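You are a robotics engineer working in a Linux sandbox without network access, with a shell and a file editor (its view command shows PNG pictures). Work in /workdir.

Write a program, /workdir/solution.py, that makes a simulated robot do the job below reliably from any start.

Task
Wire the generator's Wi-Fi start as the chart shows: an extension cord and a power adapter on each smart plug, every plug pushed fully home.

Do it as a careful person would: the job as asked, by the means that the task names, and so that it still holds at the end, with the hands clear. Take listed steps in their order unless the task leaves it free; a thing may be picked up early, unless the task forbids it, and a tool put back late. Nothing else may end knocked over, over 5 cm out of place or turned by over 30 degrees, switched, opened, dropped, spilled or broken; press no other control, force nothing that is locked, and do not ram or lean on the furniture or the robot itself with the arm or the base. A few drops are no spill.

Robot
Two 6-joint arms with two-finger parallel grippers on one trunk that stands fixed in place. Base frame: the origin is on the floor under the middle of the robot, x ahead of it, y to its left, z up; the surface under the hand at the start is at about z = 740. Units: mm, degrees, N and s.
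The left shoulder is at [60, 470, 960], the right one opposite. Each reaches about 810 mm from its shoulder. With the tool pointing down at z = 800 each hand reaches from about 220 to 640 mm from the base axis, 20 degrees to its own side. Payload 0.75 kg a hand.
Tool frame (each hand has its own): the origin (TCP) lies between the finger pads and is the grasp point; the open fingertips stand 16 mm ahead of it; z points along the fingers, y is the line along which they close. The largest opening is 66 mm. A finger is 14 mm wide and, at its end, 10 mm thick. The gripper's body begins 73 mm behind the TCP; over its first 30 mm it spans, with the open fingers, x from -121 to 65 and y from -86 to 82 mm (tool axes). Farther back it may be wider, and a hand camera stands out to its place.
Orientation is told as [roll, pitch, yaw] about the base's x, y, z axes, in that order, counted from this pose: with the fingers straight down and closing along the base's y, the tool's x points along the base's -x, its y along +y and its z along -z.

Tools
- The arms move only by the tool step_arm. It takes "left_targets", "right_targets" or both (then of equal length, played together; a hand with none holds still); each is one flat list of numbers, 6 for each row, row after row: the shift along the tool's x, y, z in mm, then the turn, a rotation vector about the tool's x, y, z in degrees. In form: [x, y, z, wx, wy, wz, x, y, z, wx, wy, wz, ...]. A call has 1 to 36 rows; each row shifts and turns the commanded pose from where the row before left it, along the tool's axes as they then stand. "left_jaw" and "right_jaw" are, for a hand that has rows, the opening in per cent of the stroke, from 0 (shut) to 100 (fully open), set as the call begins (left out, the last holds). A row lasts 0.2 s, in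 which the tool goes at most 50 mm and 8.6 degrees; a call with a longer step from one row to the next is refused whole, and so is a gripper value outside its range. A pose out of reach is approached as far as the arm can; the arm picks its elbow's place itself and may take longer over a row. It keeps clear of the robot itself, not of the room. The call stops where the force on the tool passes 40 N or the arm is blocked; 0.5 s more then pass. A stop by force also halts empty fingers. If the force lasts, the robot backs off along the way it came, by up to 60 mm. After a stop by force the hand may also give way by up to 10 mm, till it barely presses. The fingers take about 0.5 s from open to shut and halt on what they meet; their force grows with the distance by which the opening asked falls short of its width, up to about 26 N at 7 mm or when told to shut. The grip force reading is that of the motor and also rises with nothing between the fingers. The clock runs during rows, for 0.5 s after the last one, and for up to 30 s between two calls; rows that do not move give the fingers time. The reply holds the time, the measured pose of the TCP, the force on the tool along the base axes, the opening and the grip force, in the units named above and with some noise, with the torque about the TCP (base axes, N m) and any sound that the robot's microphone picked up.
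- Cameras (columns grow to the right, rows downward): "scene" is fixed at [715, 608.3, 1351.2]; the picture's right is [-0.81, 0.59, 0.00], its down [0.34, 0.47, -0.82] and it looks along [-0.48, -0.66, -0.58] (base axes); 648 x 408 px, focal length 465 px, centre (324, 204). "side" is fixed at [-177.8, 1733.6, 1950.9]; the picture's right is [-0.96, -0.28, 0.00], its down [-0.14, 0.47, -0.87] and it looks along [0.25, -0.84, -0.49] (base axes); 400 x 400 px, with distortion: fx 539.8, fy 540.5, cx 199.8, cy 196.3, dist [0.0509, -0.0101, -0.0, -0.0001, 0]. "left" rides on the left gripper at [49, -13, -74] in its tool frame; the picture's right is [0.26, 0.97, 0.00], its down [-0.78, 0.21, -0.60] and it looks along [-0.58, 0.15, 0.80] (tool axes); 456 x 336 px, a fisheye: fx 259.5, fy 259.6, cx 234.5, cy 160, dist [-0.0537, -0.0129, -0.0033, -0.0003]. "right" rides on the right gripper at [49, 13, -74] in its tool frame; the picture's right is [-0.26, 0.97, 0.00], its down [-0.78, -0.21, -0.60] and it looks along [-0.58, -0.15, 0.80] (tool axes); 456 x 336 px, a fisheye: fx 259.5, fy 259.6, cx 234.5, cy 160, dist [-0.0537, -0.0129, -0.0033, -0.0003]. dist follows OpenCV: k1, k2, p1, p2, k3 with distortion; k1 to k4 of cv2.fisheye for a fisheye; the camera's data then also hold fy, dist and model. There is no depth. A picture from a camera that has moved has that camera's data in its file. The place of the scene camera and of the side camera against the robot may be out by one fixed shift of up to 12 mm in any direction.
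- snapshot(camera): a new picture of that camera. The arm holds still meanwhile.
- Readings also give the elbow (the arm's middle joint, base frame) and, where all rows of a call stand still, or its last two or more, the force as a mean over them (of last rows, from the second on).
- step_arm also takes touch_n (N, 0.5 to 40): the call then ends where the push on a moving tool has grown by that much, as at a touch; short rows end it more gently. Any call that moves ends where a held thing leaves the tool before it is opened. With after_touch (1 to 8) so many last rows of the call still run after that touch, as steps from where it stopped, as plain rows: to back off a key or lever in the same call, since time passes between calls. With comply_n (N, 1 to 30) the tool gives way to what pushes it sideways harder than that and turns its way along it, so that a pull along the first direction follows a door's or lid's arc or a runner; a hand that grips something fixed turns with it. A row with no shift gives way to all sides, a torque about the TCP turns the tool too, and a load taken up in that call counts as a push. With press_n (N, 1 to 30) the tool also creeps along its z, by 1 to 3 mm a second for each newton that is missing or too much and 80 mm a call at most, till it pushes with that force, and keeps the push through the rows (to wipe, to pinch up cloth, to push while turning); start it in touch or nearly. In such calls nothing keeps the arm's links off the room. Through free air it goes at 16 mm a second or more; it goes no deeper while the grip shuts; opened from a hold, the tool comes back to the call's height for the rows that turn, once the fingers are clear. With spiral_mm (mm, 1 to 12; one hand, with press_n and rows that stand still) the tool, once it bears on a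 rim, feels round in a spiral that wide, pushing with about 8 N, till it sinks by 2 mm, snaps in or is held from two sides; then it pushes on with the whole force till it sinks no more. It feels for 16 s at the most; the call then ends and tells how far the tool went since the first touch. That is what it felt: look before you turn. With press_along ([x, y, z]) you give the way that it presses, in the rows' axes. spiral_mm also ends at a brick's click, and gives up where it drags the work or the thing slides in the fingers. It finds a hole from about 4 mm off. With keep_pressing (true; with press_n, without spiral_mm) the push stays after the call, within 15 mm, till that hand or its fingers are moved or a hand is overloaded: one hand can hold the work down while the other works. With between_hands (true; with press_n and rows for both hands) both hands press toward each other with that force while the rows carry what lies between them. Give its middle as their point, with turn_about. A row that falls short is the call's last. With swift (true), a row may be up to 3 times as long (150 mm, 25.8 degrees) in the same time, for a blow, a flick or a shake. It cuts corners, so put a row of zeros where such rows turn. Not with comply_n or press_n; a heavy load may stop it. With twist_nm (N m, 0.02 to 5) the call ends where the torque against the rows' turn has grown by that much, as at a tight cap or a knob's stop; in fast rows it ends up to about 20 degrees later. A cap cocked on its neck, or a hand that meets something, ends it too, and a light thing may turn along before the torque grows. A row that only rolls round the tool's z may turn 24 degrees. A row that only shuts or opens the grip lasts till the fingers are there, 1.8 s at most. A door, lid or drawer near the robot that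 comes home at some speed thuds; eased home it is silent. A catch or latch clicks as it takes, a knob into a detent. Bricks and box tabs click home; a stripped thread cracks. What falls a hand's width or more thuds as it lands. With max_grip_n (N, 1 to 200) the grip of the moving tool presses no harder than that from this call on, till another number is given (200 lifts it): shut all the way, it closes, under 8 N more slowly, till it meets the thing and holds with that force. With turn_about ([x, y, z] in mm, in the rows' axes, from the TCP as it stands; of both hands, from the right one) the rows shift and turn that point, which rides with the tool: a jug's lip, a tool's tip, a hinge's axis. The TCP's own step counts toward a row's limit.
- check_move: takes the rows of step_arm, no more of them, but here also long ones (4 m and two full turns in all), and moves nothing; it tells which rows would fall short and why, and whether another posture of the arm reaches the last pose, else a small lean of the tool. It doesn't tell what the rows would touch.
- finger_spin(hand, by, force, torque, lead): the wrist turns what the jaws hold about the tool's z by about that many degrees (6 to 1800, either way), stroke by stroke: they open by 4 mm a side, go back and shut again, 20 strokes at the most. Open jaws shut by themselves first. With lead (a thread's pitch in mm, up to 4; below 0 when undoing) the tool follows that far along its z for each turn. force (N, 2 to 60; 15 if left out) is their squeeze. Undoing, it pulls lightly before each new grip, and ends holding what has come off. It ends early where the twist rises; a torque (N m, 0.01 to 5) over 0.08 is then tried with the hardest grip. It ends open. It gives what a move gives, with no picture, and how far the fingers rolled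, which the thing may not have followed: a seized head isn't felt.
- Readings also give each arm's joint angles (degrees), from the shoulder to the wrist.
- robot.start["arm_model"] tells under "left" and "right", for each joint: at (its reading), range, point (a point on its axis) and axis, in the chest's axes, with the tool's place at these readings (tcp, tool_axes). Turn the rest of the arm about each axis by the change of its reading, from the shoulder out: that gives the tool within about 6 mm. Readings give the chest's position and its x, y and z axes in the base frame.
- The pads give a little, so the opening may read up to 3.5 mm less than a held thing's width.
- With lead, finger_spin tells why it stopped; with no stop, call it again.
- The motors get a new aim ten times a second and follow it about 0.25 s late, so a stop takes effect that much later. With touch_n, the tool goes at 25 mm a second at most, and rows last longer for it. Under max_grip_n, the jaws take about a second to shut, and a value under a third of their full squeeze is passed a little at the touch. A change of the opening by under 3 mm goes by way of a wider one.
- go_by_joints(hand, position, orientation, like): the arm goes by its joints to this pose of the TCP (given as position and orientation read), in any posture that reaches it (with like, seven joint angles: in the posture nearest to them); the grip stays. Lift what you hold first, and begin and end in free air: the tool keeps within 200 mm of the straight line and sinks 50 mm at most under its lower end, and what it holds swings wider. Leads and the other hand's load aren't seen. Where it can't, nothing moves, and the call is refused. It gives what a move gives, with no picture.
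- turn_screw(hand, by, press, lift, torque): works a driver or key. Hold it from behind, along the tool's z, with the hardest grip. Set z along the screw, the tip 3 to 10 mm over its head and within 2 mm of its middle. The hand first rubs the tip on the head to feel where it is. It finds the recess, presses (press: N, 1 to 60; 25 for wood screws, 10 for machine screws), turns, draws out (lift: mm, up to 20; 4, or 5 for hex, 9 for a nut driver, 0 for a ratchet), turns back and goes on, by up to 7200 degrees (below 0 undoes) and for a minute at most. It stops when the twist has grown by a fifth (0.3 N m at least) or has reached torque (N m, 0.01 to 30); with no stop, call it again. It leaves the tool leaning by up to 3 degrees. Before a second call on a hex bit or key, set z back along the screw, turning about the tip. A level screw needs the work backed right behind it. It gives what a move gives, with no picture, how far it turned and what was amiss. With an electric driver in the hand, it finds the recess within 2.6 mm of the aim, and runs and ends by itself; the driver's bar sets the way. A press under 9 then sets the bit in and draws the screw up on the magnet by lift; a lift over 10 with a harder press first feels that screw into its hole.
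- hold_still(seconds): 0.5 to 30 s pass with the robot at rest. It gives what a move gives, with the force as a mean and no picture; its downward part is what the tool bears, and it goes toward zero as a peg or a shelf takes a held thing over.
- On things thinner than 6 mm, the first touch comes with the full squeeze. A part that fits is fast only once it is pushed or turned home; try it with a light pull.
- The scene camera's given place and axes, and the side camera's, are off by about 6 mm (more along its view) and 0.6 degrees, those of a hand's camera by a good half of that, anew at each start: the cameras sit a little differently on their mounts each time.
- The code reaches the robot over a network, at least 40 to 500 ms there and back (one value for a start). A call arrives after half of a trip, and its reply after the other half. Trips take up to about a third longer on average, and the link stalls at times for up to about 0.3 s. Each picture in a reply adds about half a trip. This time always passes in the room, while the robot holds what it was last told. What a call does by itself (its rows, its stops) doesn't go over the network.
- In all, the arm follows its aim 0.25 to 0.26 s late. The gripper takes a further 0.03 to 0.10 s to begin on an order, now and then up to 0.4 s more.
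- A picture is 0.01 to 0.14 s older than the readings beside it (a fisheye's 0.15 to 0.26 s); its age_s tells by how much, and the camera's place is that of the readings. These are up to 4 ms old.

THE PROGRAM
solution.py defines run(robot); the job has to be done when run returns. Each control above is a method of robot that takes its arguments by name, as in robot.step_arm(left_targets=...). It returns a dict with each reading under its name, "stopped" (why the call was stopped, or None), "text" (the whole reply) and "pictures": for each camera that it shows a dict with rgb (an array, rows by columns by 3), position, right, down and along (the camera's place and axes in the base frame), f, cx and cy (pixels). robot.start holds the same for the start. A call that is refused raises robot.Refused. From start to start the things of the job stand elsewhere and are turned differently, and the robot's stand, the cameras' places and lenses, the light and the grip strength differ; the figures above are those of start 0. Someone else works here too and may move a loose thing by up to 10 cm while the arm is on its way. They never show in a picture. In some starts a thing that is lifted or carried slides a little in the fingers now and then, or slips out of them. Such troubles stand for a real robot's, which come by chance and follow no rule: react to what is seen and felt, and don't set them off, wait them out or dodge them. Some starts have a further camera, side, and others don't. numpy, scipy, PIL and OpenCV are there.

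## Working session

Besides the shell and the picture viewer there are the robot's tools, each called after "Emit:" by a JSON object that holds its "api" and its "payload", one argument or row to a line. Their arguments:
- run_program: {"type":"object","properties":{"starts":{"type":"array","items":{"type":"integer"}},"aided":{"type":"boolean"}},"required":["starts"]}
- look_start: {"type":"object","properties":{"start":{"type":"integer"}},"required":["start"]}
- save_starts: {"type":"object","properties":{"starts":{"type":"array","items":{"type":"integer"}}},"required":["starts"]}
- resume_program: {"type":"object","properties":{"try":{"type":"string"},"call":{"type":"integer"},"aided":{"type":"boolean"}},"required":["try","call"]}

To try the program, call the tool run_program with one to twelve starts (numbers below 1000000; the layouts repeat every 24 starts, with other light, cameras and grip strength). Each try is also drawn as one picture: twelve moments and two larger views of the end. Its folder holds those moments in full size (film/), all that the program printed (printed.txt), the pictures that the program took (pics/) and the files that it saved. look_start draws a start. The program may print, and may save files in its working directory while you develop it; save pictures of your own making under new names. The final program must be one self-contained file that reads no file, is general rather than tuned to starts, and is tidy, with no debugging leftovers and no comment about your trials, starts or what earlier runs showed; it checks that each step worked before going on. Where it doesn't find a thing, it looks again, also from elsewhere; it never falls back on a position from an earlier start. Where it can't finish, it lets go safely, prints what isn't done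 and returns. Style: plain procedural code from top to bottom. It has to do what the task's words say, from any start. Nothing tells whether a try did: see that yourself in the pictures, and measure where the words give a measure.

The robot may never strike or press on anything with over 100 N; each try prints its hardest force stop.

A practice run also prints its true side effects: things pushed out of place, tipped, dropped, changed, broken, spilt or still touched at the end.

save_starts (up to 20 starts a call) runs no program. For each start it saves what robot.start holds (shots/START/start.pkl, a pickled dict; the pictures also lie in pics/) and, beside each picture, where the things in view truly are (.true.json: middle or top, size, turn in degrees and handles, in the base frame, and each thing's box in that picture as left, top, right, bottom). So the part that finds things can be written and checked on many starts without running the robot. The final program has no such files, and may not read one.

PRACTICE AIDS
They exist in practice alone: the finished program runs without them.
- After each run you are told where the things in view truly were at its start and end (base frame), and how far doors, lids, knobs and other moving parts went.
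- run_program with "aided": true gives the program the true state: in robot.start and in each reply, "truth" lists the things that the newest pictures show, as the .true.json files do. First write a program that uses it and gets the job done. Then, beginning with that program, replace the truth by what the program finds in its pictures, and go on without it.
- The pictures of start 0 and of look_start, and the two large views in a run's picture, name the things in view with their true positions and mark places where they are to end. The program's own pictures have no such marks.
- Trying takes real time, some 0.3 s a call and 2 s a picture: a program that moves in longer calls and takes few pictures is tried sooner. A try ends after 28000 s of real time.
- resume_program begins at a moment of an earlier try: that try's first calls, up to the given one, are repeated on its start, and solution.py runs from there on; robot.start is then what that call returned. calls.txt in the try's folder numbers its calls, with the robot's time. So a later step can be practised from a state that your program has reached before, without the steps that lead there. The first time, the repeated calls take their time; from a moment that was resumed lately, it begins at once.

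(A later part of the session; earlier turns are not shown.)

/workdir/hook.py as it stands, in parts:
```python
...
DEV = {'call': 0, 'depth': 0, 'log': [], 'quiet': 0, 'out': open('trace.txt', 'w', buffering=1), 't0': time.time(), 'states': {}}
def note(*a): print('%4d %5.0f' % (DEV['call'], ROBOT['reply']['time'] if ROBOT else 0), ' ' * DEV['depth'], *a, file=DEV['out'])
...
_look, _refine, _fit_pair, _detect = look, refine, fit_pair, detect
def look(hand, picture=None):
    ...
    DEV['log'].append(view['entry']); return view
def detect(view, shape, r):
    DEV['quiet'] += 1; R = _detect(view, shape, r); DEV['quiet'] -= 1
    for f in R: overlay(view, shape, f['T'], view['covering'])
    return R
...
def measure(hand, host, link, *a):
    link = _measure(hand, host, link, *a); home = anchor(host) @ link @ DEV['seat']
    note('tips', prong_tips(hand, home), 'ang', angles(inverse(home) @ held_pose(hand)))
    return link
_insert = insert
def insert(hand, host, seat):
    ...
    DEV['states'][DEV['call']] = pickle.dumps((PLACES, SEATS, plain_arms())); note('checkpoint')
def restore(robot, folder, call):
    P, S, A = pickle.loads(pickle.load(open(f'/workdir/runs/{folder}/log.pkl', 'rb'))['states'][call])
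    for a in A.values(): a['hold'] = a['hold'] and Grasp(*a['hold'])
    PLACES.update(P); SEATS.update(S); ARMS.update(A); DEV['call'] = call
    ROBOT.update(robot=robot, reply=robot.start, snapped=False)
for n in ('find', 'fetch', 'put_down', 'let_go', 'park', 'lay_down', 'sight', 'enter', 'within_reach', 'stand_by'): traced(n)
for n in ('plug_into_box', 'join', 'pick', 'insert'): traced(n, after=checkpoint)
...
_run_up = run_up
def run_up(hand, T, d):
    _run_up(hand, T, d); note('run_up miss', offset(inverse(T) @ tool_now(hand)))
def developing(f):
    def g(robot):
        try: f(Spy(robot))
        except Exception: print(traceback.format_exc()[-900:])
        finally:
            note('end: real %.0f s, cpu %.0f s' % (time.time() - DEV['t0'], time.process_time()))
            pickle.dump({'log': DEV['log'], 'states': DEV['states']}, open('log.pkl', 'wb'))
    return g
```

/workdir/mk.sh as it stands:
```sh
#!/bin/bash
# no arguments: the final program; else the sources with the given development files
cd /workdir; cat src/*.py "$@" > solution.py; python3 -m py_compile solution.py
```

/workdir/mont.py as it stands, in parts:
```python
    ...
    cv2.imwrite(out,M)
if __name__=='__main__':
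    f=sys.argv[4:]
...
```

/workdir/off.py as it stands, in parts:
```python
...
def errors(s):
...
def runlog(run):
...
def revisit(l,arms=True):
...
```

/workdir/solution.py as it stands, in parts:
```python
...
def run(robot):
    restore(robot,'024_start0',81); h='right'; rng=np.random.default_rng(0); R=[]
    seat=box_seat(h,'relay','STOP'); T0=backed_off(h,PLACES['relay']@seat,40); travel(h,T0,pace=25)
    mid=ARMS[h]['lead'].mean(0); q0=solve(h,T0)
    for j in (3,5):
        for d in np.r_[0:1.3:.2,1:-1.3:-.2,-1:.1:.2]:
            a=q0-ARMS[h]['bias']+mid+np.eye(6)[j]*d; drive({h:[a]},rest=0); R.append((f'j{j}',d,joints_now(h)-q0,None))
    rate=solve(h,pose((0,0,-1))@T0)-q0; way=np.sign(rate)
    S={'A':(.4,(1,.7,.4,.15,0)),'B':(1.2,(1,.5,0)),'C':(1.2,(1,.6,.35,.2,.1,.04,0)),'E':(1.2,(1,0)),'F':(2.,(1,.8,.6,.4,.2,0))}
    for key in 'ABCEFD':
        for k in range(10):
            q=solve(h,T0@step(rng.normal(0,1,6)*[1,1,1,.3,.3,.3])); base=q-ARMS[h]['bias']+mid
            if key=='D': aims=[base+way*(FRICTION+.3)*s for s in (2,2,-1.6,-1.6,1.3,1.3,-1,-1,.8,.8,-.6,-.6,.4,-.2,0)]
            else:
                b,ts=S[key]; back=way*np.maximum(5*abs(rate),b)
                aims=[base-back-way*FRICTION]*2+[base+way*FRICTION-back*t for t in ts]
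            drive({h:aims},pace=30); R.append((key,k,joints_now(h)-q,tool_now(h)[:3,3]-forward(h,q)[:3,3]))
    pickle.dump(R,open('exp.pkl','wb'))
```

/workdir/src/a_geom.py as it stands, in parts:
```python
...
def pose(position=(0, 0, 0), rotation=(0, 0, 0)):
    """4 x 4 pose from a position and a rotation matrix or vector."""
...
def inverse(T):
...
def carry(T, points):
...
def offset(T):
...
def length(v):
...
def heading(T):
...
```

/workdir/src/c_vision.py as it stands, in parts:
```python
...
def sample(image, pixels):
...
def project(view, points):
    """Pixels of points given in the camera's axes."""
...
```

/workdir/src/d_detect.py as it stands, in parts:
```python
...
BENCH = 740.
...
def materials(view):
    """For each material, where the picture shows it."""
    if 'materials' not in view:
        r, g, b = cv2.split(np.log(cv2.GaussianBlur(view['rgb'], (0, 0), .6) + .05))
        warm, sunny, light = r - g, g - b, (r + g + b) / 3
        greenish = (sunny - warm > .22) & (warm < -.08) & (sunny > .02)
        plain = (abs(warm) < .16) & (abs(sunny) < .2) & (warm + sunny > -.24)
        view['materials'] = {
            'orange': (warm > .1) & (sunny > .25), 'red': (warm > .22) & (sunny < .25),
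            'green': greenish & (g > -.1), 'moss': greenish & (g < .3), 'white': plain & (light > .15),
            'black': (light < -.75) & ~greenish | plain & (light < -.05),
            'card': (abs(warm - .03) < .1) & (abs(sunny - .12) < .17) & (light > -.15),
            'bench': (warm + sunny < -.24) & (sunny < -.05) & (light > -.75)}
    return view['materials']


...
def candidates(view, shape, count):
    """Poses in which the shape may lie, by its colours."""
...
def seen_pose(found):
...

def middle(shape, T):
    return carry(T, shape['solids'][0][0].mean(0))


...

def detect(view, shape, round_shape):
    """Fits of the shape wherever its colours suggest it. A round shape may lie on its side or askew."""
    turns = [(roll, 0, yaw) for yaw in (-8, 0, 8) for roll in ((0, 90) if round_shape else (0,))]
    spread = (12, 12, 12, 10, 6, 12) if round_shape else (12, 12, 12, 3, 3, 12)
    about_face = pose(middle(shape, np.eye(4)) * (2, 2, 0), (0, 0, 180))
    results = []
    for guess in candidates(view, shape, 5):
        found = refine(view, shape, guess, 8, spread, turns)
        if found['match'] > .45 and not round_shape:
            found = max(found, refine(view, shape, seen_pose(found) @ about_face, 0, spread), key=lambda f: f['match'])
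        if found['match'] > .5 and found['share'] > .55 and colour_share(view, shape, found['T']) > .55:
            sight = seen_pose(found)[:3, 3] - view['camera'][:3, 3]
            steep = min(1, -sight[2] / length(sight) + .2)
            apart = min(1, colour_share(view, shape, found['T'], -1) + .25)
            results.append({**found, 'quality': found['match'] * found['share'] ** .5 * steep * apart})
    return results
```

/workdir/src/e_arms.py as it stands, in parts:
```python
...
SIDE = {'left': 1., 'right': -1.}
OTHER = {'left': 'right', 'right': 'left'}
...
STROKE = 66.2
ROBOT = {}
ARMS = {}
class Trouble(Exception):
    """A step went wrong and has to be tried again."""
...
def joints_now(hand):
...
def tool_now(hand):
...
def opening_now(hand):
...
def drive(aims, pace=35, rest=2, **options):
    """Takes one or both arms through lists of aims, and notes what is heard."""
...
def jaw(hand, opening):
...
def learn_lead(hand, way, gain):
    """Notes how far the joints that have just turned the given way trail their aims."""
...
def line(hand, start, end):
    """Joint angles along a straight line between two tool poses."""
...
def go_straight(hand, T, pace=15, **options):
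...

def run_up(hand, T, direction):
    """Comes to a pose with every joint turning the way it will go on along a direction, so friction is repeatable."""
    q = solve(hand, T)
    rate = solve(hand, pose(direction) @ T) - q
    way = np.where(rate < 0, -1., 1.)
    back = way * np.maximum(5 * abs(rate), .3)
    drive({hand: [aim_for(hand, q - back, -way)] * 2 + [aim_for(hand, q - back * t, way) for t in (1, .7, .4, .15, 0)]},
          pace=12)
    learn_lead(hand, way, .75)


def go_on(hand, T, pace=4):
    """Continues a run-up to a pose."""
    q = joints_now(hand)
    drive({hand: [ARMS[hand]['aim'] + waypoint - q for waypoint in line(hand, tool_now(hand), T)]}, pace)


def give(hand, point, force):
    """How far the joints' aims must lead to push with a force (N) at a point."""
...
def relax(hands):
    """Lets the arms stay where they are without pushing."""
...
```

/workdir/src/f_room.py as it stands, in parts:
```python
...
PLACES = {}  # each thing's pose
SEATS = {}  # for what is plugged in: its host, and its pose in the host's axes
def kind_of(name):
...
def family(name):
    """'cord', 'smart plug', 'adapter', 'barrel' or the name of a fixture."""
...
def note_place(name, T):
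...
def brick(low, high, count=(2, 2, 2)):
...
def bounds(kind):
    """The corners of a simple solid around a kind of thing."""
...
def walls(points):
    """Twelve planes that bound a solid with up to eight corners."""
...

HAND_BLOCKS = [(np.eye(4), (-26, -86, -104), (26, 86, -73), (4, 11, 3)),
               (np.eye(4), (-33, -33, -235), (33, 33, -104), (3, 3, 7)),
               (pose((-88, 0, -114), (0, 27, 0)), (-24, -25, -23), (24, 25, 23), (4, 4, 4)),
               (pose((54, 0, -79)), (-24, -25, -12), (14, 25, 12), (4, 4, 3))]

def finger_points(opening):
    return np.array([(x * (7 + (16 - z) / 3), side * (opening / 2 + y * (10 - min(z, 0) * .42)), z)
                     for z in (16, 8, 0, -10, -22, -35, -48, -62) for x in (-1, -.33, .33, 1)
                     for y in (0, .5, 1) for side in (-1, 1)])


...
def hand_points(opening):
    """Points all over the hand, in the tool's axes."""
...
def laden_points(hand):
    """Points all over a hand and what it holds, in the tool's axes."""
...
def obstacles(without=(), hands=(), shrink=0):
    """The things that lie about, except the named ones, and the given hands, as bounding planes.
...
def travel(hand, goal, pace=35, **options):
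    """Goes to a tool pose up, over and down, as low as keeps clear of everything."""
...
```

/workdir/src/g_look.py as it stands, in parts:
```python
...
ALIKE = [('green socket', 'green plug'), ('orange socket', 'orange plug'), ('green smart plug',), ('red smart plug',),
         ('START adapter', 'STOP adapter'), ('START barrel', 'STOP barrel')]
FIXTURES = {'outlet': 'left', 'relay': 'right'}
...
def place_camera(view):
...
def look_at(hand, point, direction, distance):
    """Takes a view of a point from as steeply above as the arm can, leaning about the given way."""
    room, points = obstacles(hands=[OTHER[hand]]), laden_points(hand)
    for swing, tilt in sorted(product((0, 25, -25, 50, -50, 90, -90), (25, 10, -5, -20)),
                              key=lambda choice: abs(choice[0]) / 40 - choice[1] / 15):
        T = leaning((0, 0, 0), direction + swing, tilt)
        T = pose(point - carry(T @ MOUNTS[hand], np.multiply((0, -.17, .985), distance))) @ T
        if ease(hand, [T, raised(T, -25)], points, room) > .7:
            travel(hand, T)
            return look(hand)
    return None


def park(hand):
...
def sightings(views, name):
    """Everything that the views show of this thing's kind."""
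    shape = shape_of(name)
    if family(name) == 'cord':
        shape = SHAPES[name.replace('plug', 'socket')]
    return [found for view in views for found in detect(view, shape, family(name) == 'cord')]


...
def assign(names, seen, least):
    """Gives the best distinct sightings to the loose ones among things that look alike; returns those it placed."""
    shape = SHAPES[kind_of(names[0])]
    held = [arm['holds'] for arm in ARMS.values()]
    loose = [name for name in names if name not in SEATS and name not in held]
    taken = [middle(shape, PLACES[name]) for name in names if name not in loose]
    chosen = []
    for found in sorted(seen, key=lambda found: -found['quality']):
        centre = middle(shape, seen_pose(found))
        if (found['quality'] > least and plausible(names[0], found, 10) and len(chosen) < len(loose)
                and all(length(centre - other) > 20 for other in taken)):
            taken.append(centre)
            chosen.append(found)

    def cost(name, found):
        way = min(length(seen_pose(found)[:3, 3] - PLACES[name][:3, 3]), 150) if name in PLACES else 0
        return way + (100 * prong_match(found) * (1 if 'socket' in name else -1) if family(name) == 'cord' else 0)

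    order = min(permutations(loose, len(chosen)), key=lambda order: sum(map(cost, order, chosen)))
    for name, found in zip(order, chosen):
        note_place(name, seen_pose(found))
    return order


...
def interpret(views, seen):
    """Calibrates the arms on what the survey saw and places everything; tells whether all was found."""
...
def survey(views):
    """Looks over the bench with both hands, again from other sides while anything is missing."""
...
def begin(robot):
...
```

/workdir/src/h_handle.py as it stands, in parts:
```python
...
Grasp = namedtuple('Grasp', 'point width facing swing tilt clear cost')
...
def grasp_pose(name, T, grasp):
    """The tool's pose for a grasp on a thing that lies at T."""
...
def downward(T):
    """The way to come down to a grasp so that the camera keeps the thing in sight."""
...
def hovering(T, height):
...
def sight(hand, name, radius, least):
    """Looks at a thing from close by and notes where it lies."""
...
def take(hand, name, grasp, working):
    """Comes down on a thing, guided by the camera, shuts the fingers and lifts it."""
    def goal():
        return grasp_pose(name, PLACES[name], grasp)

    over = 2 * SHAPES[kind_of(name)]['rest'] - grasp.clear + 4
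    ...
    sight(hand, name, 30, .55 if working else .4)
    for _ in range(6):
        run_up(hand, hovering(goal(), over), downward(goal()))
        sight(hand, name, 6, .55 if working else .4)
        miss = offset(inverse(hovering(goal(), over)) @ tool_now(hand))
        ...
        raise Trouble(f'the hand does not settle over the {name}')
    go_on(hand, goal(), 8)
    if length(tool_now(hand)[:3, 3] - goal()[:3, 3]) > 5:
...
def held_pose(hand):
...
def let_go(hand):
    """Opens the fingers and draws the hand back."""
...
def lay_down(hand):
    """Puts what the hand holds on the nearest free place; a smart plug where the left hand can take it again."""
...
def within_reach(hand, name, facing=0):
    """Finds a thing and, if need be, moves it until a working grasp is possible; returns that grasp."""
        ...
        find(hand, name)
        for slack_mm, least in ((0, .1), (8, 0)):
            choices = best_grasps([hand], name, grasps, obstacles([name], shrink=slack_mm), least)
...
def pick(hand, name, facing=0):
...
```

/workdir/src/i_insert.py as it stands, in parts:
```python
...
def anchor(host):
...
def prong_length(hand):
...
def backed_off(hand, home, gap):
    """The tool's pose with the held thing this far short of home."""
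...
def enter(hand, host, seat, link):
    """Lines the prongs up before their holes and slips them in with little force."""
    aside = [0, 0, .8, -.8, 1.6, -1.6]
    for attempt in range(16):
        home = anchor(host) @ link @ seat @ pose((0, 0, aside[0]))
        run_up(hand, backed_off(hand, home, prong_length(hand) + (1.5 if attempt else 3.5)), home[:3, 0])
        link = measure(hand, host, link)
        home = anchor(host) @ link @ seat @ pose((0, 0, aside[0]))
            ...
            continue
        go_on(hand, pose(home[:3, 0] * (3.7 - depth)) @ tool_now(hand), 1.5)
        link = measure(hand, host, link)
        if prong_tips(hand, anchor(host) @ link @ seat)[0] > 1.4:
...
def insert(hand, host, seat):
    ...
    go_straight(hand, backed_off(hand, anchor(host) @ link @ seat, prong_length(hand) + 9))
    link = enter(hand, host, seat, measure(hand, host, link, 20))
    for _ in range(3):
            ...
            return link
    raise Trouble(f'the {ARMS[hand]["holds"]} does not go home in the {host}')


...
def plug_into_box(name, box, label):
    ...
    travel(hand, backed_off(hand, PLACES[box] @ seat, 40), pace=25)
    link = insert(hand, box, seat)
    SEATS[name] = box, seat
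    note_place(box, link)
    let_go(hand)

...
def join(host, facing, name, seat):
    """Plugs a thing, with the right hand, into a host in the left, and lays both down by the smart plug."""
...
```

```bash
cd /workdir; cat > a1.py <<'E'
import pickle,numpy as np,sys
np.set_printoptions(precision=2, suppress=True, linewidth=170)
R=pickle.load(open(sys.argv[1]+'/exp.pkl','rb'))
for j in (3,5):
    X=[(d,e) for k,d,e,_ in R if k==f'j{j}']
    if X: print(j,'aim',np.array([d for d,_ in X])); print('  q4',np.array([e[3] for _,e in X])); print('  q6',np.array([e[5] for _,e in X]))
for key in sorted({r[0] for r in R if r[0][0]!='j'}):
    E=np.array([e for k,_,e,_ in R if k==key]); P=np.array([p for k,_,_,p in R if k==key]); print(key,'mean',E.mean(0),'std',E.std(0),'pos std',P.std(0))
E
python3 a1.py runs/025_start0
```

```text
3 aim [ 0.   0.2  0.4  0.6  0.8  1.   1.2  1.   0.8  0.6  0.4  0.2  0.  -0.2 -0.4 -0.6 -0.8 -1.  -1.2 -1.  -0.8 -0.6 -0.4 -0.2 -0. ]
  q4 [ 0.36  0.36  0.36  0.75  1.3   1.36  1.46  1.57  1.59  0.97  0.97  0.98  0.68  0.69  0.2   0.1   0.03 -0.13 -0.63 -0.76 -0.9  -0.54  0.02 -0.08 -0.02]
  q6 [-0.41 -0.39 -0.39 -0.45 -0.52 -0.43 -0.46 -0.56 -0.59 -0.25 -0.25 -0.28 -0.43 -0.46 -0.38 -0.37 -0.63 -0.56 -0.42 -0.19 -0.06 -0.11 -0.66 -0.31 -0.2 ]
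5 aim [ 0.   0.2  0.4  0.6  0.8  1.   1.2  1.   0.8  0.6  0.4  0.2  0.  -0.2 -0.4 -0.6 -0.8 -1.  -1.2 -1.  -0.8 -0.6 -0.4 -0.2 -0. ]
  q4 [-0.02 -0.02 -0.   -0.    0.49  0.36  0.32  0.4   0.37  0.36  0.34  0.35  0.64  0.66  0.54  0.65  0.67  0.62  0.63  0.63  0.81  0.84  0.74  0.73  0.73]
  q6 [-0.18  0.03  0.24  0.25  0.18  0.27  0.79  0.89  0.67  0.68  0.11  0.1  -0.41 -0.44 -1.01 -1.06 -1.08 -1.57 -1.58 -1.58 -1.62 -1.66 -1.12 -1.07 -1.07]
A mean [-0.04 -0.11 -0.04  0.63  0.34 -0.69] std [0.08 0.07 0.1  0.11 0.16 0.13] pos std [0.48 0.9  0.33]
B mean [ 0.   -0.23  0.22  0.55  0.36 -0.39] std [0.08 0.09 0.16 0.19 0.17 0.16] pos std [0.49 0.53 0.39]
C mean [ 0.01 -0.01 -0.2   0.85  0.62 -0.64] std [0.08 0.08 0.15 0.22 0.17 0.27] pos std [0.37 1.02 0.29]
D mean [-0.04  0.01  0.07  0.68  0.26 -0.62] std [0.07 0.06 0.18 0.16 0.12 0.14] pos std [0.54 0.7  0.62]
E mean [ 0.05  0.   -0.18  0.79  0.52 -0.62] std [0.1  0.07 0.09 0.23 0.18 0.2 ] pos std [0.64 1.1  0.6 ]
F mean [-0.02 -0.06 -0.09  0.7   0.44 -0.64] std [0.09 0.07 0.09 0.2  0.17 0.22] pos std [0.57 0.78 0.31]
```

```bash
cd /workdir; python3 - <<'E'
p='/workdir/hook.py'; s=open(p).read()
s=s.replace("def developing(f):","""_go_on = go_on
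def go_on(hand, T, *a):
    _go_on(hand, T, *a); note('go_on miss (base)', tool_now(hand)[:3, 3] - T[:3, 3], 'F', np.array(ROBOT['reply'][hand + '_force']), 'M', ROBOT['reply'][hand + '_torque'])
def developing(f):""")
s=s.replace("def restore(robot, folder, call):\n    P, S, A = pickle.loads(pickle.load(open(f'/workdir/runs/{folder}/log.pkl', 'rb'))['states'][call])","""def restore(robot, folder, call):
    D = pickle.load(open(f'/workdir/runs/{folder}/log.pkl', 'rb'))
    P, S, A = pickle.loads(D['states'][call]) if call in D['states'] else [(l['places'], l['seats'], l['arms']) for l in D['log'] if l['call'] == call][0]""")
open(p,'w').write(s)
E
cat > t.py <<'E'
@developing
def run(robot):
    restore(robot,'024_start2',51); h='right'; name='STOP barrel'
    g=Grasp((-12,0),12.6,0,0,32,1.5,0); sight(h,name,6,.5); T=grasp_pose(name,PLACES[name],g)
    P=hand_points(33); room=walls(carry(PLACES['relay'],bounds('relay')))
    d=(room@np.c_[carry(T,P),np.ones(len(P))].T).max(0); note([(P[i].round().tolist(),d[i].round(1)) for i in np.argsort(d)[:4]])
    for k in (10,5,0): go_on(h,hovering(T,k),8); look(h)
E
./mk.sh hook.py t.py
```

```text
(no output)
```

Emit:
{"api": "resume_program", "payload": {
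  "try": "024_start2",
  "call": 51
}}

```text
start 2: the program ran to its end; ended at 169 s after 7 calls; force stops 0; side effects: rig relay is still touched; picture: runs/026_start2/film.png
truly, at the start (base frame, mm): short orange extension cord middle [518.0, 210.0, 744.0]; short orange cord socket middle [453.0, 93.0, 750.0], turned 140.0 degrees; short orange cord plug middle [494.0, 49.0, 750.0], turned 140.0 degrees; short green extension cord middle [289.0, 232.0, 745.0]; short green cord socket middle [294.0, 80.0, 750.0], turned -167.0 degrees; short green cord plug middle [355.0, 86.0, 750.0], turned -167.0 degrees; adapter lead middle [451.0, -388.0, 743.0]; power adapter middle [461.0, -213.0, 755.0], turned -14.0 degrees; barrel plug middle [524.0, -226.0, 746.0], turned -14.0 degrees; adapter lead middle [315.0, -476.0, 743.0]; power adapter middle [320.0, -301.0, 755.0], turned -12.0 degrees; barrel plug middle [383.0, -312.0, 746.0], turned -12.0 degrees; green taped smart plug middle [410.0, -43.0, 755.0], turned -164.0 degrees; red taped smart plug middle [530.0, -61.0, 755.0], turned -170.0 degrees
truly, at the end (base frame, mm): short orange extension cord middle [518.0, 210.0, 744.0]; short orange cord socket middle [453.0, 93.0, 750.0], turned 140.0 degrees; short orange cord plug middle [494.0, 49.0, 750.0], turned 140.0 degrees; short green extension cord middle [289.0, 232.0, 745.0]; short green cord socket middle [294.0, 80.0, 750.0], turned -167.0 degrees; short green cord plug middle [355.0, 86.0, 750.0], turned -167.0 degrees; adapter lead middle [451.0, -388.0, 743.0]; power adapter middle [461.0, -213.0, 755.0], turned -14.0 degrees; barrel plug middle [524.0, -226.0, 746.0], turned -14.0 degrees; adapter lead middle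 [461.0, -457.0, 760.0]; power adapter middle [320.0, -301.0, 755.0], turned -12.0 degrees; barrel plug middle [600.0, -351.0, 791.0], turned 62.0 degrees; red taped smart plug middle [530.0, -61.0, 755.0], turned -170.0 degrees; green taped smart plug middle [410.0, -43.0, 755.0], turned -164.0 degrees; wiring chart middle [747.0, -88.0, 873.0], turned -75.0 degrees
```

```bash
cd /workdir; cat runs/026_start2/trace.txt; python3 show.py 026_start2 'range(100)' 1
```

```text
  51   162  sight right STOP barrel 6 0.5
  52   162   fit m0.89 sh1.00 d [ 0.3 -0.  -0.2  0.6 -0.   0.1]
  52   162  [([-24.0, 41.0, -35.0], np.float64(1.1)), ([-6.0, 36.0, -22.0], np.float64(2.5)), ([-20.0, 36.0, -22.0], np.float64(4.0)), ([-8.0, 41.0, -35.0], np.float64(5.3))]
  53   164  go_on miss (base) [ 1.8 -0.2  1.1] F [-1.5  0.3  1. ] M [0.02, 0.09, 0.05]
  55   166  go_on miss (base) [3.  0.3 5.7] F [-3.1 -1.2  6.2] M [-0.14, -0.11, -0.03]
  57   168  go_on miss (base) [ 4.   0.3 10.2] F [-10.7  -5.2  18.3] M [-0.49, -0.48, -0.36]
  58   168  end: real 83 s, cpu 2 s
```

```bash
cd /workdir; cat > a2.py <<'E'
exec(open('off.py').read())
import os
def load(run):
    s=int(run.split('start')[1]); L=[l for l in runlog(run)]; n=[i for i,l in enumerate(L) if l['places']][:1]; L=L[:n[0]] if n else L
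    views=[]
    for l in L: views.append(revisit(l))
    seen={name: sightings(views, name) for name in [names[0] for names in ALIKE] + list(FIXTURES)}
    return s,views,seen
if __name__=='__main__':
  for run in sys.argv[1:]:
    s,views,seen=load(run)
    ok=interpret(views,seen); print(run,ok,ARMS['left']['bias'],ARMS['right']['bias']); print('  ',*[f'{k}{v}' for k,v in errors(s).items()])
    for name in seen:
        for f in seen[name]:
            n=min([k for k in PLACES if kind_of(k).replace('plug','socket')==kind_of(name).replace('plug','socket')],key=lambda k:length(PLACES[k][:3,3]-seen_pose(f)[:3,3]))
            d=offset(inverse(PLACES[n])@seen_pose(f))
            if length(d[:3])<25: print('   ',n,[v is f['view'] for v in views].index(True),f['view']['hand'][0],'q%.2f m%.2f sh%.2f'%(f['quality'],f['match'],f['share']),(seen_pose(f)[:3,3]-PLACES[n][:3,3]).round(1),d[3:].round(1),'dist %.0f'%length(f['T'][:3,3]))
    for v in views: print(v['hand'][0],v['joints'].round())
E
python3 a2.py 024_start2
```

```text
024_start2 True [-0.94 -0.04 -0.14  3.49 -0.58 -1.17] [-0.07 -0.12  0.03  1.29 -2.03 -0.09]
   green plug[1.3 2.8 6.2 0.4] green socket[3.4 2.5 4.7 0.4] orange socket[ 2.   0.2 -5.2  1.3] orange plug[ 3.5  4.9 -5.3 -0.7] green smart plug[ 3.6  3.9  0.  -0.4] red smart plug[ 4.6  4.2  1.3 -0.1] START adapter[5.1 3.9 1.4 0.3] STOP adapter[ 5.1  2.9 -0.6 -0.4] START barrel[5.5 5.2 2.8 0.6] STOP barrel[5.5 6.6 1.8 0.9]
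    green socket 0 l q0.99 m0.99 sh1.00 [0. 0. 0.] [0. 0. 0.] dist 373
    green plug 0 l q0.99 m0.99 sh1.00 [0. 0. 0.] [0. 0. 0.] dist 387
    green socket 2 l q0.98 m0.98 sh1.00 [-1.3 -1.1 -7.7] [ 1.8  3.7 -1.7] dist 307
    green plug 2 l q0.97 m0.97 sh1.00 [ 0.9 -0.6 -9.3] [-2.3  2.  -0.9] dist 288
    green plug 4 l q0.86 m0.86 sh1.00 [-0.9  0.8 -9.3] [ 94.    1.1 -14.6] dist 320
    green plug 5 l q0.92 m0.92 sh1.00 [ 1.2  0.4 -2.5] [-2.7  0.5  0.3] dist 264
    green socket 5 l q0.98 m0.98 sh1.00 [-0.1  0.8 -4.2] [ 3.5  1.8 -0.2] dist 265
    green socket 9 r q0.80 m0.83 sh1.00 [ 2.  -3.3 -3. ] [ 92.6   1.8 -27.7] dist 356
    green plug 9 r q0.75 m0.75 sh1.00 [ 4.3 -4.4 -0.4] [ 90.2   1.3 -23.1] dist 324
    orange socket 0 l q0.64 m0.73 sh1.00 [-6.2  1.6 20.3] [85.4 -6.6  2.7] dist 407
    orange plug 0 l q0.53 m0.60 sh1.00 [-10.5  -0.1  22. ] [92.4 -0.6 -2.3] dist 425
    orange socket 2 l q0.98 m0.98 sh1.00 [2.8 1.8 1.8] [ 2.2 -0.4 -0.1] dist 285
    orange plug 2 l q0.82 m0.98 sh0.70 [ 2.4 -4.   1.1] [ 2.2 -2.3  1.5] dist 305
    orange socket 3 l q0.98 m0.98 sh1.00 [0. 0. 0.] [0. 0. 0.] dist 298
    orange plug 3 l q0.77 m0.99 sh0.61 [ 0.2 -6.3 -1.3] [2.2 1.  3.3] dist 317
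    orange socket 4 l q0.97 m0.97 sh1.00 [-0.   5.4 -0.4] [ 1.2 -0.8 -1.8] dist 295
    orange plug 4 l q0.98 m0.98 sh1.00 [0. 0. 0.] [0. 0. 0.] dist 279
    orange socket 5 l q0.86 m0.86 sh1.00 [1.2 3.5 6. ] [ 1.2 -2.2 -1.1] dist 286
    orange plug 5 l q0.72 m0.72 sh1.00 [ 0.3 -1.4  6.2] [ 5.1 -3.5  1. ] dist 300
    orange socket 9 r q0.65 m0.92 sh1.00 [-1.2  5.6  4.7] [79.7 -5.1 -4.9] dist 307
    orange plug 9 r q0.95 m0.95 sh1.00 [-0.9  1.9 -3.4] [-5.6 -0.9 -0.4] dist 295
    green smart plug 0 l q0.63 m0.77 sh0.65 [-0.4  0.3  3.3] [-3.3  1.5  0.5] dist 406
    green smart plug 1 r q0.72 m0.73 sh1.00 [0.8 0.7 0.1] [-1.5 -1.1  0.8] dist 434
    green smart plug 3 l q0.51 m0.75 sh0.59 [ -2.5 -11.3  -9.9] [-1.9  0.1 -0.7] dist 363
    green smart plug 4 l q0.88 m0.88 sh1.00 [-0.1 -0.7 -0.3] [-0.1  1.3  0.3] dist 284
    green smart plug 5 l q0.70 m0.94 sh0.56 [0.4 0.6 3.2] [-4.3  1.2  1.3] dist 267
    green smart plug 8 r q0.68 m0.68 sh1.00 [ 1.1 -1.   1.6] [-1.1  0.3 -0. ] dist 328
    green smart plug 9 r q0.90 m0.90 sh1.00 [0. 0. 0.] [0. 0. 0.] dist 290
    red smart plug 4 l q0.96 m0.96 sh1.00 [0. 0. 0.] [0. 0. 0.] dist 270
    red smart plug 7 r q0.74 m0.75 sh1.00 [-0.   1.3 -1.9] [-0.2 -1.4 -0.3] dist 338
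    red smart plug 8 r q0.79 m0.79 sh1.00 [-0.8 -0.1 -1. ] [ 0.2 -0.9  0.4] dist 291
    red smart plug 9 r q0.78 m0.90 sh0.74 [-0.1 -1.5 -5.9] [ 0.8  3.5 -0.5] dist 278
    START adapter 0 l q0.75 m0.95 sh0.66 [-4.7  5.   7.2] [-2.5  0.5  1.6] dist 474
    STOP adapter 1 r q0.83 m0.96 sh0.75 [-0.1 -0.3  5.3] [-0.4 -2.2  0.9] dist 324
    START adapter 5 l q0.90 m0.97 sh1.00 [-0.4 -1.8 -2.5] [-2.1  0.4  1.6] dist 356
    START adapter 5 l q0.90 m0.98 sh1.00 [-0.6 -1.5 -2.2] [-1.7  0.7  1.6] dist 355
    STOP adapter 6 r q0.94 m0.94 sh1.00 [-0. -0.  0.] [-0.2 -0.1  0. ] dist 291
    STOP adapter 6 r q0.95 m0.95 sh1.00 [0. 0. 0.] [0. 0. 0.] dist 291
    START adapter 8 r q0.91 m0.91 sh1.00 [ 0.2 -0.3 -0.1] [-0.7  0.6  0.4] dist 288
    START adapter 8 r q0.91 m0.91 sh1.00 [ 0.2 -0.3  0. ] [-0.8  0.8  0.5] dist 287
    START adapter 9 r q0.97 m0.97 sh1.00 [-0.1  0.   0.1] [-0.3  0.   0.3] dist 322
    START adapter 9 r q0.97 m0.97 sh1.00 [0. 0. 0.] [0. 0. 0.] dist 322
    STOP barrel 1 r q0.98 m0.98 sh1.00 [-3.9 -1.8  4.5] [-0.6 -0.1  0.5] dist 407
    START barrel 1 r q0.99 m0.99 sh1.00 [0. 0. 0.] [0. 0. 0.] dist 346
    STOP barrel 1 r q0.98 m0.98 sh1.00 [-4.7 -2.   5.5] [-0.6 -0.4  1. ] dist 406
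    START barrel 6 r q0.99 m0.99 sh1.00 [0.8 1.4 0.3] [-0.3  0.6 -0.3] dist 291
    START barrel 6 r q0.99 m0.99 sh1.00 [0.8 1.4 0.2] [-0.3  0.6 -0.3] dist 291
    STOP barrel 7 r q0.99 m0.99 sh1.00 [-0.5 -0.6  2.3] [-0.7  0.1  0.2] dist 273
    STOP barrel 8 r q0.98 m0.98 sh1.00 [ 0.1 -0.3  0.4] [-0.8 -0.  -0. ] dist 286
    STOP barrel 8 r q0.98 m0.98 sh1.00 [-0.1 -0.8 -2.2] [-1.2  0.1 -0. ] dist 289
    STOP barrel 9 r q0.99 m0.99 sh1.00 [ 0.1 -1.8 -2.7] [ 0.1 -0.1 -0. ] dist 338
    STOP barrel 9 r q0.99 m0.99 sh1.00 [0. 0. 0.] [0. 0. 0.] dist 334
    outlet 0 l q0.57 m0.63 sh1.00 [-10.7  -5.8  11.2] [-1.6  0.4 -1.7] dist 511
    outlet 3 l q0.86 m0.86 sh1.00 [0. 0. 0.] [0. 0. 0.] dist 269
    outlet 5 l q0.52 m0.63 sh1.00 [-8.6 -6.3  8.4] [-1.3  1.2 -0.8] dist 388
    relay 1 r q0.74 m0.81 sh1.00 [ 1.6 -0.1 -2.5] [ 0.8 -0.5  0.7] dist 434
    relay 7 r q0.81 m0.84 sh0.93 [ 0.2 -0.3 -1.5] [ 0.  -0.2  0. ] dist 276
    relay 8 r q0.88 m0.88 sh1.00 [0. 0. 0.] [0. 0. 0.] dist 304
l [-62.  27. -37.   0. 101. -62.]
r [30. -5. 15. -0. 80. 30.]
l [ -35.   14.    8.  -25.   56. -113.]
l [-30.  46. -47.  -2. 101.  -6.]
l [ -42.   47.  -46.  -14.   70. -145.]
l [-52.  43. -41.  -9.  93. -62.]
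r [ 26.   5.  21.  27.  55. 102.]
r [ 22.  37. -31.   4.  94.  22.]
r [ 24.  41. -36.  25.  80. 101.]
r [ 40.  42. -39.  15.  66. 142.]
```

```bash
cd /workdir; cat > a3.py <<'E'
exec(open('a2.py').read().replace("'__main__'","'x'"))
L=runlog('024_start0')[:10]; views=[revisit(l) for l in L]
seen={name: sightings(views, name) for name in [names[0] for names in ALIKE] + list(FIXTURES)}
print(interpret(views,seen),list(PLACES)); print(errors(0))
for n in ('START adapter','START barrel'):
    for f in seen[n]: print(n,[v is f['view'] for v in views].index(True),'q%.2f m%.2f sh%.2f'%(f['quality'],f['match'],f['share']),brief if 0 else seen_pose(f)[:3,3].round(),round(heading(seen_pose(f))))
E
python3 a3.py; python3 show.py 024_start0 'range(18)' .8
```

```text
False ['chart', 'green socket', 'green plug', 'orange socket', 'orange plug', 'green smart plug', 'red smart plug', 'START adapter', 'START barrel', 'STOP barrel', 'outlet', 'relay']
{'green socket': array([-0.2, -2.4,  1.9, -0.5]), 'green plug': array([-2.2, -0.4,  1.4, -0.3]), 'orange socket': array([-1.9, -1.3,  2.1,  0.3]), 'orange plug': array([-2. , -2.3, -1.2, -0.2]), 'green smart plug': array([-2.5, -0.6,  2.2, -0.9]), 'red smart plug': array([-0.8, -2.3,  3. , -0.6]), 'START adapter': array([-1.9, -2.2, -0.7,  0.2]), 'START barrel': array([-3.3, -0.6, -1.8,  0.4]), 'STOP barrel': array([-2.1,  0.7,  1.9, -0.1])}
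START adapter 0 q0.96 m0.96 sh1.00 [ 425. -152.  754.] 109
START adapter 0 q0.96 m0.96 sh1.00 [ 426. -153.  753.] 108
START adapter 0 q0.96 m0.96 sh1.00 [ 425. -153.  754.] 109
START adapter 1 q0.90 m0.95 sh0.89 [ 426. -152.  753.] 106
START adapter 1 q0.90 m0.95 sh0.89 [ 426. -153.  753.] 106
START adapter 4 q0.42 m0.94 sh0.62 [ 291. -242.  759.] 67
START adapter 4 q0.75 m0.96 sh0.61 [ 437. -187.  757.] -73
START adapter 4 q0.28 m0.51 sh0.67 [ 283. -238.  760.] 98
START adapter 5 q0.97 m0.97 sh1.00 [ 425. -152.  754.] 107
START adapter 5 q0.97 m0.97 sh1.00 [ 425. -152.  755.] 108
START adapter 6 q0.85 m0.85 sh1.00 [ 426. -151.  753.] 106
START adapter 6 q0.85 m0.85 sh1.00 [ 426. -151.  753.] 106
START adapter 8 q0.42 m0.55 sh0.59 [684. -42. 749.] 100
START adapter 9 q0.89 m0.89 sh1.00 [ 426. -151.  755.] 106
START adapter 9 q0.90 m0.90 sh1.00 [ 426. -152.  755.] 106
START adapter 9 q0.53 m0.97 sh1.00 [ 274. -276.  754.] -113
START barrel 1 q0.51 m0.60 sh1.00 [ 433. -179.  743.] -165
START barrel 1 q0.97 m0.97 sh1.00 [ 489. -132.  740.] 106
START barrel 1 q0.58 m0.58 sh1.00 [ 591. -356.  750.] 178
START barrel 5 q0.57 m0.63 sh1.00 [571. 140. 754.] 0
START barrel 5 q0.61 m0.67 sh1.00 [568. 139. 757.] 0
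START barrel 6 q0.98 m0.98 sh1.00 [ 347. -269.  747.] 66
START barrel 6 q0.96 m0.98 sh0.96 [ 489. -133.  744.] 104
START barrel 6 q0.98 m0.98 sh1.00 [ 347. -269.  748.] 66
START barrel 7 q0.98 m0.98 sh1.00 [ 487. -135.  746.] 106
START barrel 8 q0.96 m0.96 sh1.00 [ 487. -134.  748.] 107
START barrel 9 q0.85 m0.93 sh1.00 [ 353. -261.  754.] 63
START barrel 9 q0.98 m0.98 sh1.00 [ 487. -134.  747.] 107
START barrel 9 q0.88 m0.97 sh1.00 [ 349. -266.  748.] 64
START barrel 9 q0.99 m0.99 sh1.00 [ 487. -135.  744.] 107
```

View /workdir/v/a.png

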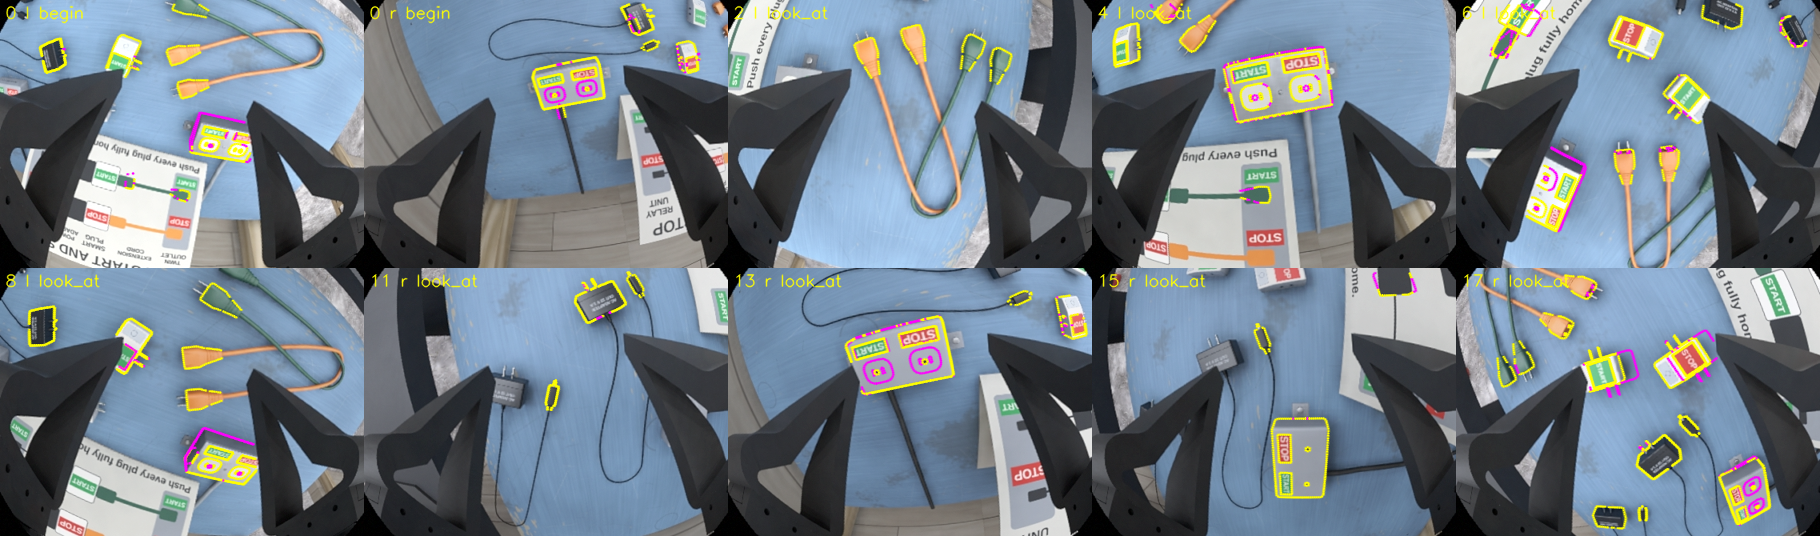

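```bash
cd /workdir; cat > a3.py <<'E'
exec(open('off.py').read())
def stats(view,P):
    px=project(view,carry(inverse(view['camera']),P)); ok=sample(view['masked'],px)==0
    if ok.mean()<.8: return None
    r,g,b=np.log(sample(cv2.GaussianBlur(view['rgb'],(0,0),.6),px[ok])+.05).T
    return np.median(np.c_[r-g,g-b,(r+g+b)/3],0), sample(np.uint8(materials(view)['black']),px[ok]).mean()
for run in ('024_start0','024_start2'):
    L=runlog(run); P=[l for l in L if l['places']][0]; 
    for l in L:
        if l['tag'] not in('look_at','begin') or l['hand']=='left': continue
        v=revisit(l); ARMS['right']['bias']=P['arms']['right']['bias']; place_camera(v)
        for n in ('START adapter','STOP adapter','STOP barrel'):
            T=P['places'][n]
            pts=brick((-30,-20,15),(-6,20,15),(5,5,1)) if 'ada' in n else brick((-20,-2,6),(-5,2,6),(5,3,1))
            s=stats(v,carry(T,pts)); s2=stats(v,carry(T,brick((25,-20,-15),(35,20,-15),(5,5,1))))
            if s and s[1]<.95: print(run,l['call'],n,s[0],'%.2f'%s[1],'bench',s2 and s2[0])
E
python3 a3.py
```

```text
024_start0 0 START adapter [ 0.01 -0.03 -0.12] 0.56 bench [-0.18 -0.18  0.25]Traceback (most recent call last):
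  File "/workdir/a3.py", line 13, in <module>
    T=P['places'][n]
      ~~~~~~~~~~~^^^
KeyError: 'STOP adapter'
```

```bash
cd /workdir; sed -i "s/P=\[l for l in L if l\['places'\]\]\[0\]/P=[l for l in L if len(l['places'])==13][0]/" a3.py; python3 a3.py
```

```text
024_start0 0 STOP adapter [ 0.01 -0.03 -0.13] 0.56 bench [-0.18 -0.18  0.25]
024_start0 11 STOP adapter [ 0.01 -0.03 -0.2 ] 0.60 bench [-0.18 -0.18  0.19]
024_start0 17 START adapter [-0.04 -0.09 -0.93] 0.84 bench [-0.22 -0.2   0.11]
024_start0 31 STOP adapter [ 0.02 -0.    0.19] 0.00 bench [-0.17 -0.15  0.37]
024_start0 33 START adapter [-0.02 -0.07 -0.88] 0.90 bench [-0.21 -0.19  0.18]
024_start0 33 STOP adapter [ 0.   -0.03  0.02] 0.30 bench [-0.19 -0.18  0.18]
024_start0 38 START adapter [ 0.02 -0.01  0.1 ] 0.00 bench [-0.17 -0.17  0.26]
024_start2 0 START adapter [-0.01 -0.04 -0.19] 0.70 bench [-0.2  -0.17  0.27]
024_start2 15 STOP adapter [-0.01 -0.03 -0.28] 0.80 bench [-0.22 -0.18  0.15]
024_start2 47 STOP adapter [-0.01 -0.03  0.05] 0.25 bench [-0.21 -0.18  0.16]
```

```bash
cd /workdir; cat > ed.py <<'E'
def edit(name,*pairs):
    p='/workdir/'+name if '.' in name else __import__('glob').glob(f'/workdir/src/{name}_*.py')[0]; s=open(p).read()
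    for a,b in zip(pairs[::2],pairs[1::2]):
        assert s.count(a)==1,(p,s.count(a),a); s=s.replace(a,b)
    open(p,'w').write(s)
E
python3 - <<'E'
from ed import edit
edit('d',"plain & (light < -.05),","plain & (light < .25),",
'''def middle(shape, T):''','''def grounded(shape, found):
    """A sighting's pose, slid along the line of sight toward the bench by as much as its distance may be wrong."""
    T = seen_pose(found)
    sight = middle(shape, T) - found['view']['camera'][:3, 3]
    height = middle(shape, T)[2] - BENCH - shape['rest']
    return pose(sight * np.clip(height / max(-sight[2], 1), -.04, .025)) @ T


def middle(shape, T):''',
'''def detect(view, shape, round_shape):
    """Fits of the shape wherever its colours suggest it. A round shape may lie on its side or askew."""''',
'''def detect(view, shape, round_shape, expected):
    """Fits of the shape where it is expected or its colours suggest it. A round shape may lie on its side or askew."""''',
"for guess in candidates(view, shape, 5):","for guess in [*expected, *candidates(view, shape, 5)]:",
"return carry(T, shape['solids'][0][0].mean(0))","return carry(T, shape['solids'][0][0].mean(0) * (1, 1, 0))")
edit('e',"def run_up(hand, T, direction):","def run_up(hand, T, direction, attempt):",
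"    learn_lead(hand, way, .75)","    learn_lead(hand, way, max(.9 / (1 + .6 * attempt), .3))",
"back = way * np.maximum(5 * abs(rate), .3)","back = way * np.maximum(5 * abs(rate), (.3, .3, .3, .8, .5, .8))",
'''def go_on(hand, T, pace=4):
    """Continues a run-up to a pose."""
    q = joints_now(hand)
    drive({hand: [ARMS[hand]['aim'] + waypoint - q for waypoint in line(hand, tool_now(hand), T)]}, pace)
''','''def onward(hand, T):
    """The aims that continue a run-up to a pose."""
    return [ARMS[hand]['aim'] + q - joints_now(hand) for q in line(hand, tool_now(hand), T)]
''')
edit('f','''HAND_BLOCKS = [(np.eye(4), (-26, -86, -104), (26, 86, -73), (4, 11, 3)),
               (np.eye(4), (-33, -33, -235), (33, 33, -104), (3, 3, 7)),
               (pose((-88, 0, -114), (0, 27, 0)), (-24, -25, -23), (24, 25, 23), (4, 4, 4)),
               (pose((54, 0, -79)), (-24, -25, -12), (14, 25, 12), (4, 4, 3))]''',
'''HAND_BLOCKS = [(np.eye(4), (-26, -86, -104), (26, 86, -73), (4, 14, 3)),
               (np.eye(4), (-33, -33, -235), (33, 33, -104), (3, 3, 7)),
               (pose((-88, 0, -114), (0, 27, 0)), (-24, -25, -23), (24, 25, 23), (6, 6, 5)),
               (pose((54, 0, -79)), (-24, -25, -12), (14, 25, 12), (4, 5, 3))]''',
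'''                     for z in (16, 8, 0, -10, -22, -35, -48, -62) for x in (-1, -.33, .33, 1)
                     for y in (0, .5, 1) for side in (-1, 1)])''',
'''                     for z in range(16, -62, -6) for x in np.linspace(-1, 1, 7) for y in (0, .5, 1) for side in (-1, 1)
                     if y == 1 or abs(x) == 1])''')
edit('g',"""    room, points = obstacles(hands=[OTHER[hand]]), laden_points(hand)
    for swing""","""    room, points = obstacles(hands=[OTHER[hand]]), hand_points(STROKE)
    for swing""","""            travel(hand, T)
""","""            travel(hand, T, **jaw(hand, STROKE))
""",
'''    return [found for view in views for found in detect(view, shape, family(name) == 'cord')]''',
'''    expected = [PLACES[other] for names in ALIKE if name in names for other in names if other in PLACES]
    return [found for view in views for found in detect(view, shape, family(name) == 'cord', expected)]''',
"        note_place(name, seen_pose(found))\n    return order","        note_place(name, grounded(shape, found))\n    return order")
edit('h',"    note_place(name, seen_pose(found))","    note_place(name, grounded(shape, found))",
"""    for _ in range(6):
        run_up(hand, hovering(goal(), over), downward(goal()))""","""    for attempt in range(8):
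        run_up(hand, hovering(goal(), over), downward(goal()), attempt)""",
"    go_on(hand, goal(), 8)","    drive({hand: onward(hand, goal())}, pace=8)",
"((0, .1), (8, 0))","((0, .3), (0, .1), (8, 0))")
edit('i','''    aside = [0, 0, .8, -.8, 1.6, -1.6]
    for attempt in range(16):
        home = anchor(host) @ link @ seat @ pose((0, 0, aside[0]))
        run_up(hand, backed_off(hand, home, prong_length(hand) + (1.5 if attempt else 3.5)), home[:3, 0])
''','''    aside = [0, 0, 0, .8, -.8, 0, 1.6, -1.6]
    for attempt in range(20):
        home = anchor(host) @ link @ seat @ pose((0, 0, aside[0]))
        run_up(hand, backed_off(hand, home, prong_length(hand) + (1.5 if attempt else 3.5)), home[:3, 0], attempt)
''','''        go_on(hand, pose(home[:3, 0] * (3.7 - depth)) @ tool_now(hand), 1.5)
''','''        aims = onward(hand, pose(home[:3, 0] * (2 - depth)) @ tool_now(hand))
        drive({hand: aims + [aims[-1] + give(hand, home[:3, 3], 5 * home[:3, 0])]}, pace=1.5)
''',"measure(hand, host, link, 20))","measure(hand, host, link, 28))",
"""    link = insert(hand, box, seat)
    SEATS[name] = box, seat
    note_place(box, link)
""","""    insert(hand, box, seat)
    SEATS[name] = box, seat
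    note_place(box, PLACES[box])
""","""            return link
    raise Trouble(f'the {ARMS[hand]["holds"]} does not go home""","""            return
    raise Trouble(f'the {ARMS[hand]["holds"]} does not go home""")
edit('hook.py',"""def detect(view, shape, r):
    DEV['quiet'] += 1; R = _detect(view, shape, r);""","""def detect(view, shape, *r):
    DEV['quiet'] += 1; R = _detect(view, shape, *r);""","""def run_up(hand, T, d):
    _run_up(hand, T, d);""","""def run_up(hand, T, *d):
    _run_up(hand, T, *d);""","""_go_on = go_on
def go_on(hand, T, *a):
    _go_on(hand, T, *a); note('go_on miss (base)', tool_now(hand)[:3, 3] - T[:3, 3], 'F', np.array(ROBOT['reply'][hand + '_force']), 'M', ROBOT['reply'][hand + '_torque'])
""","""_grip, _onward = grip, onward
def onward(hand, T): DEV['goal'] = T; return _onward(hand, T)
def grip(hand, opening):
    if opening == 0: note('before shutting: miss (base)', tool_now(hand)[:3, 3] - DEV['goal'][:3, 3], 'F', np.array(ROBOT['reply'][hand + '_force']))
    _grip(hand, opening)
""","for n in ('find',","for n in ('recover', 'find',",
"def developing(f):\n","def developing(f):\n")
E
cat > src/j_run.py <<'E'


# ---------------------------------------------------------------- the job

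def recover():
    """Draws the hands back, lays down what they still hold and takes them clear."""
    relax(SIDE)
    for hand in ('right', 'left'):
        arm = ARMS[hand]
        if arm['holds'] and opening_now(hand) > 6:
            go_straight(hand, pose(-25 * held_pose(hand)[:3, 0]) @ tool_now(hand))
            lay_down(hand)
        else:
            let_go(hand)
        park(hand)


def run(robot):
    if not survey(begin(robot)):
        print('Nothing is wired: not all parts were found.')
        return
    chains = [('START', 'green', 'green smart plug'), ('STOP', 'orange', 'red smart plug')]
    jobs = {f'{label} barrel': (plug_into_box, f'{label} barrel', 'relay', label) for label, _, _ in chains}
    for label, colour, smart in chains:
        jobs[f'{colour} socket'] = (join, f'{colour} socket', 0, smart, pose(rotation=(0, 0, 180)))
        jobs[f'{label} adapter'] = (join, smart, 180, f'{label} adapter', pose((-37.1, 0, 0)))
    for label, colour, _ in chains:
        jobs[f'{colour} plug'] = (plug_into_box, f'{colour} plug', 'outlet', label)
    for _ in range(2):
        for name, (job, *arguments) in jobs.items():
            for _ in range(2):
                if name not in SEATS:
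                    try:
                        job(*arguments)
                    except Trouble as trouble:
                        print(f'Trouble with the {name}: {trouble}.')
                        recover()
    for hand in SIDE:
        park(hand)
    missing = [name for name in jobs if name not in SEATS]
    print('Not plugged in: ' + ', '.join(missing) + '.' if missing else 'Everything is plugged in.')
E
python3 - <<'E'
from ed import edit
edit('i',"""    hand = FIXTURES[box]
    pick(hand, name)""","""    hand = FIXTURES[box]
    park(OTHER[hand])
    pick(hand, name)""","""    within_reach('left', host, facing)
""","""    park('right')
    within_reach('left', host, facing)
""")
E
echo "run = developing(run)" > t.py; ./mk.sh hook.py t.py
```

```text
(no output)
```

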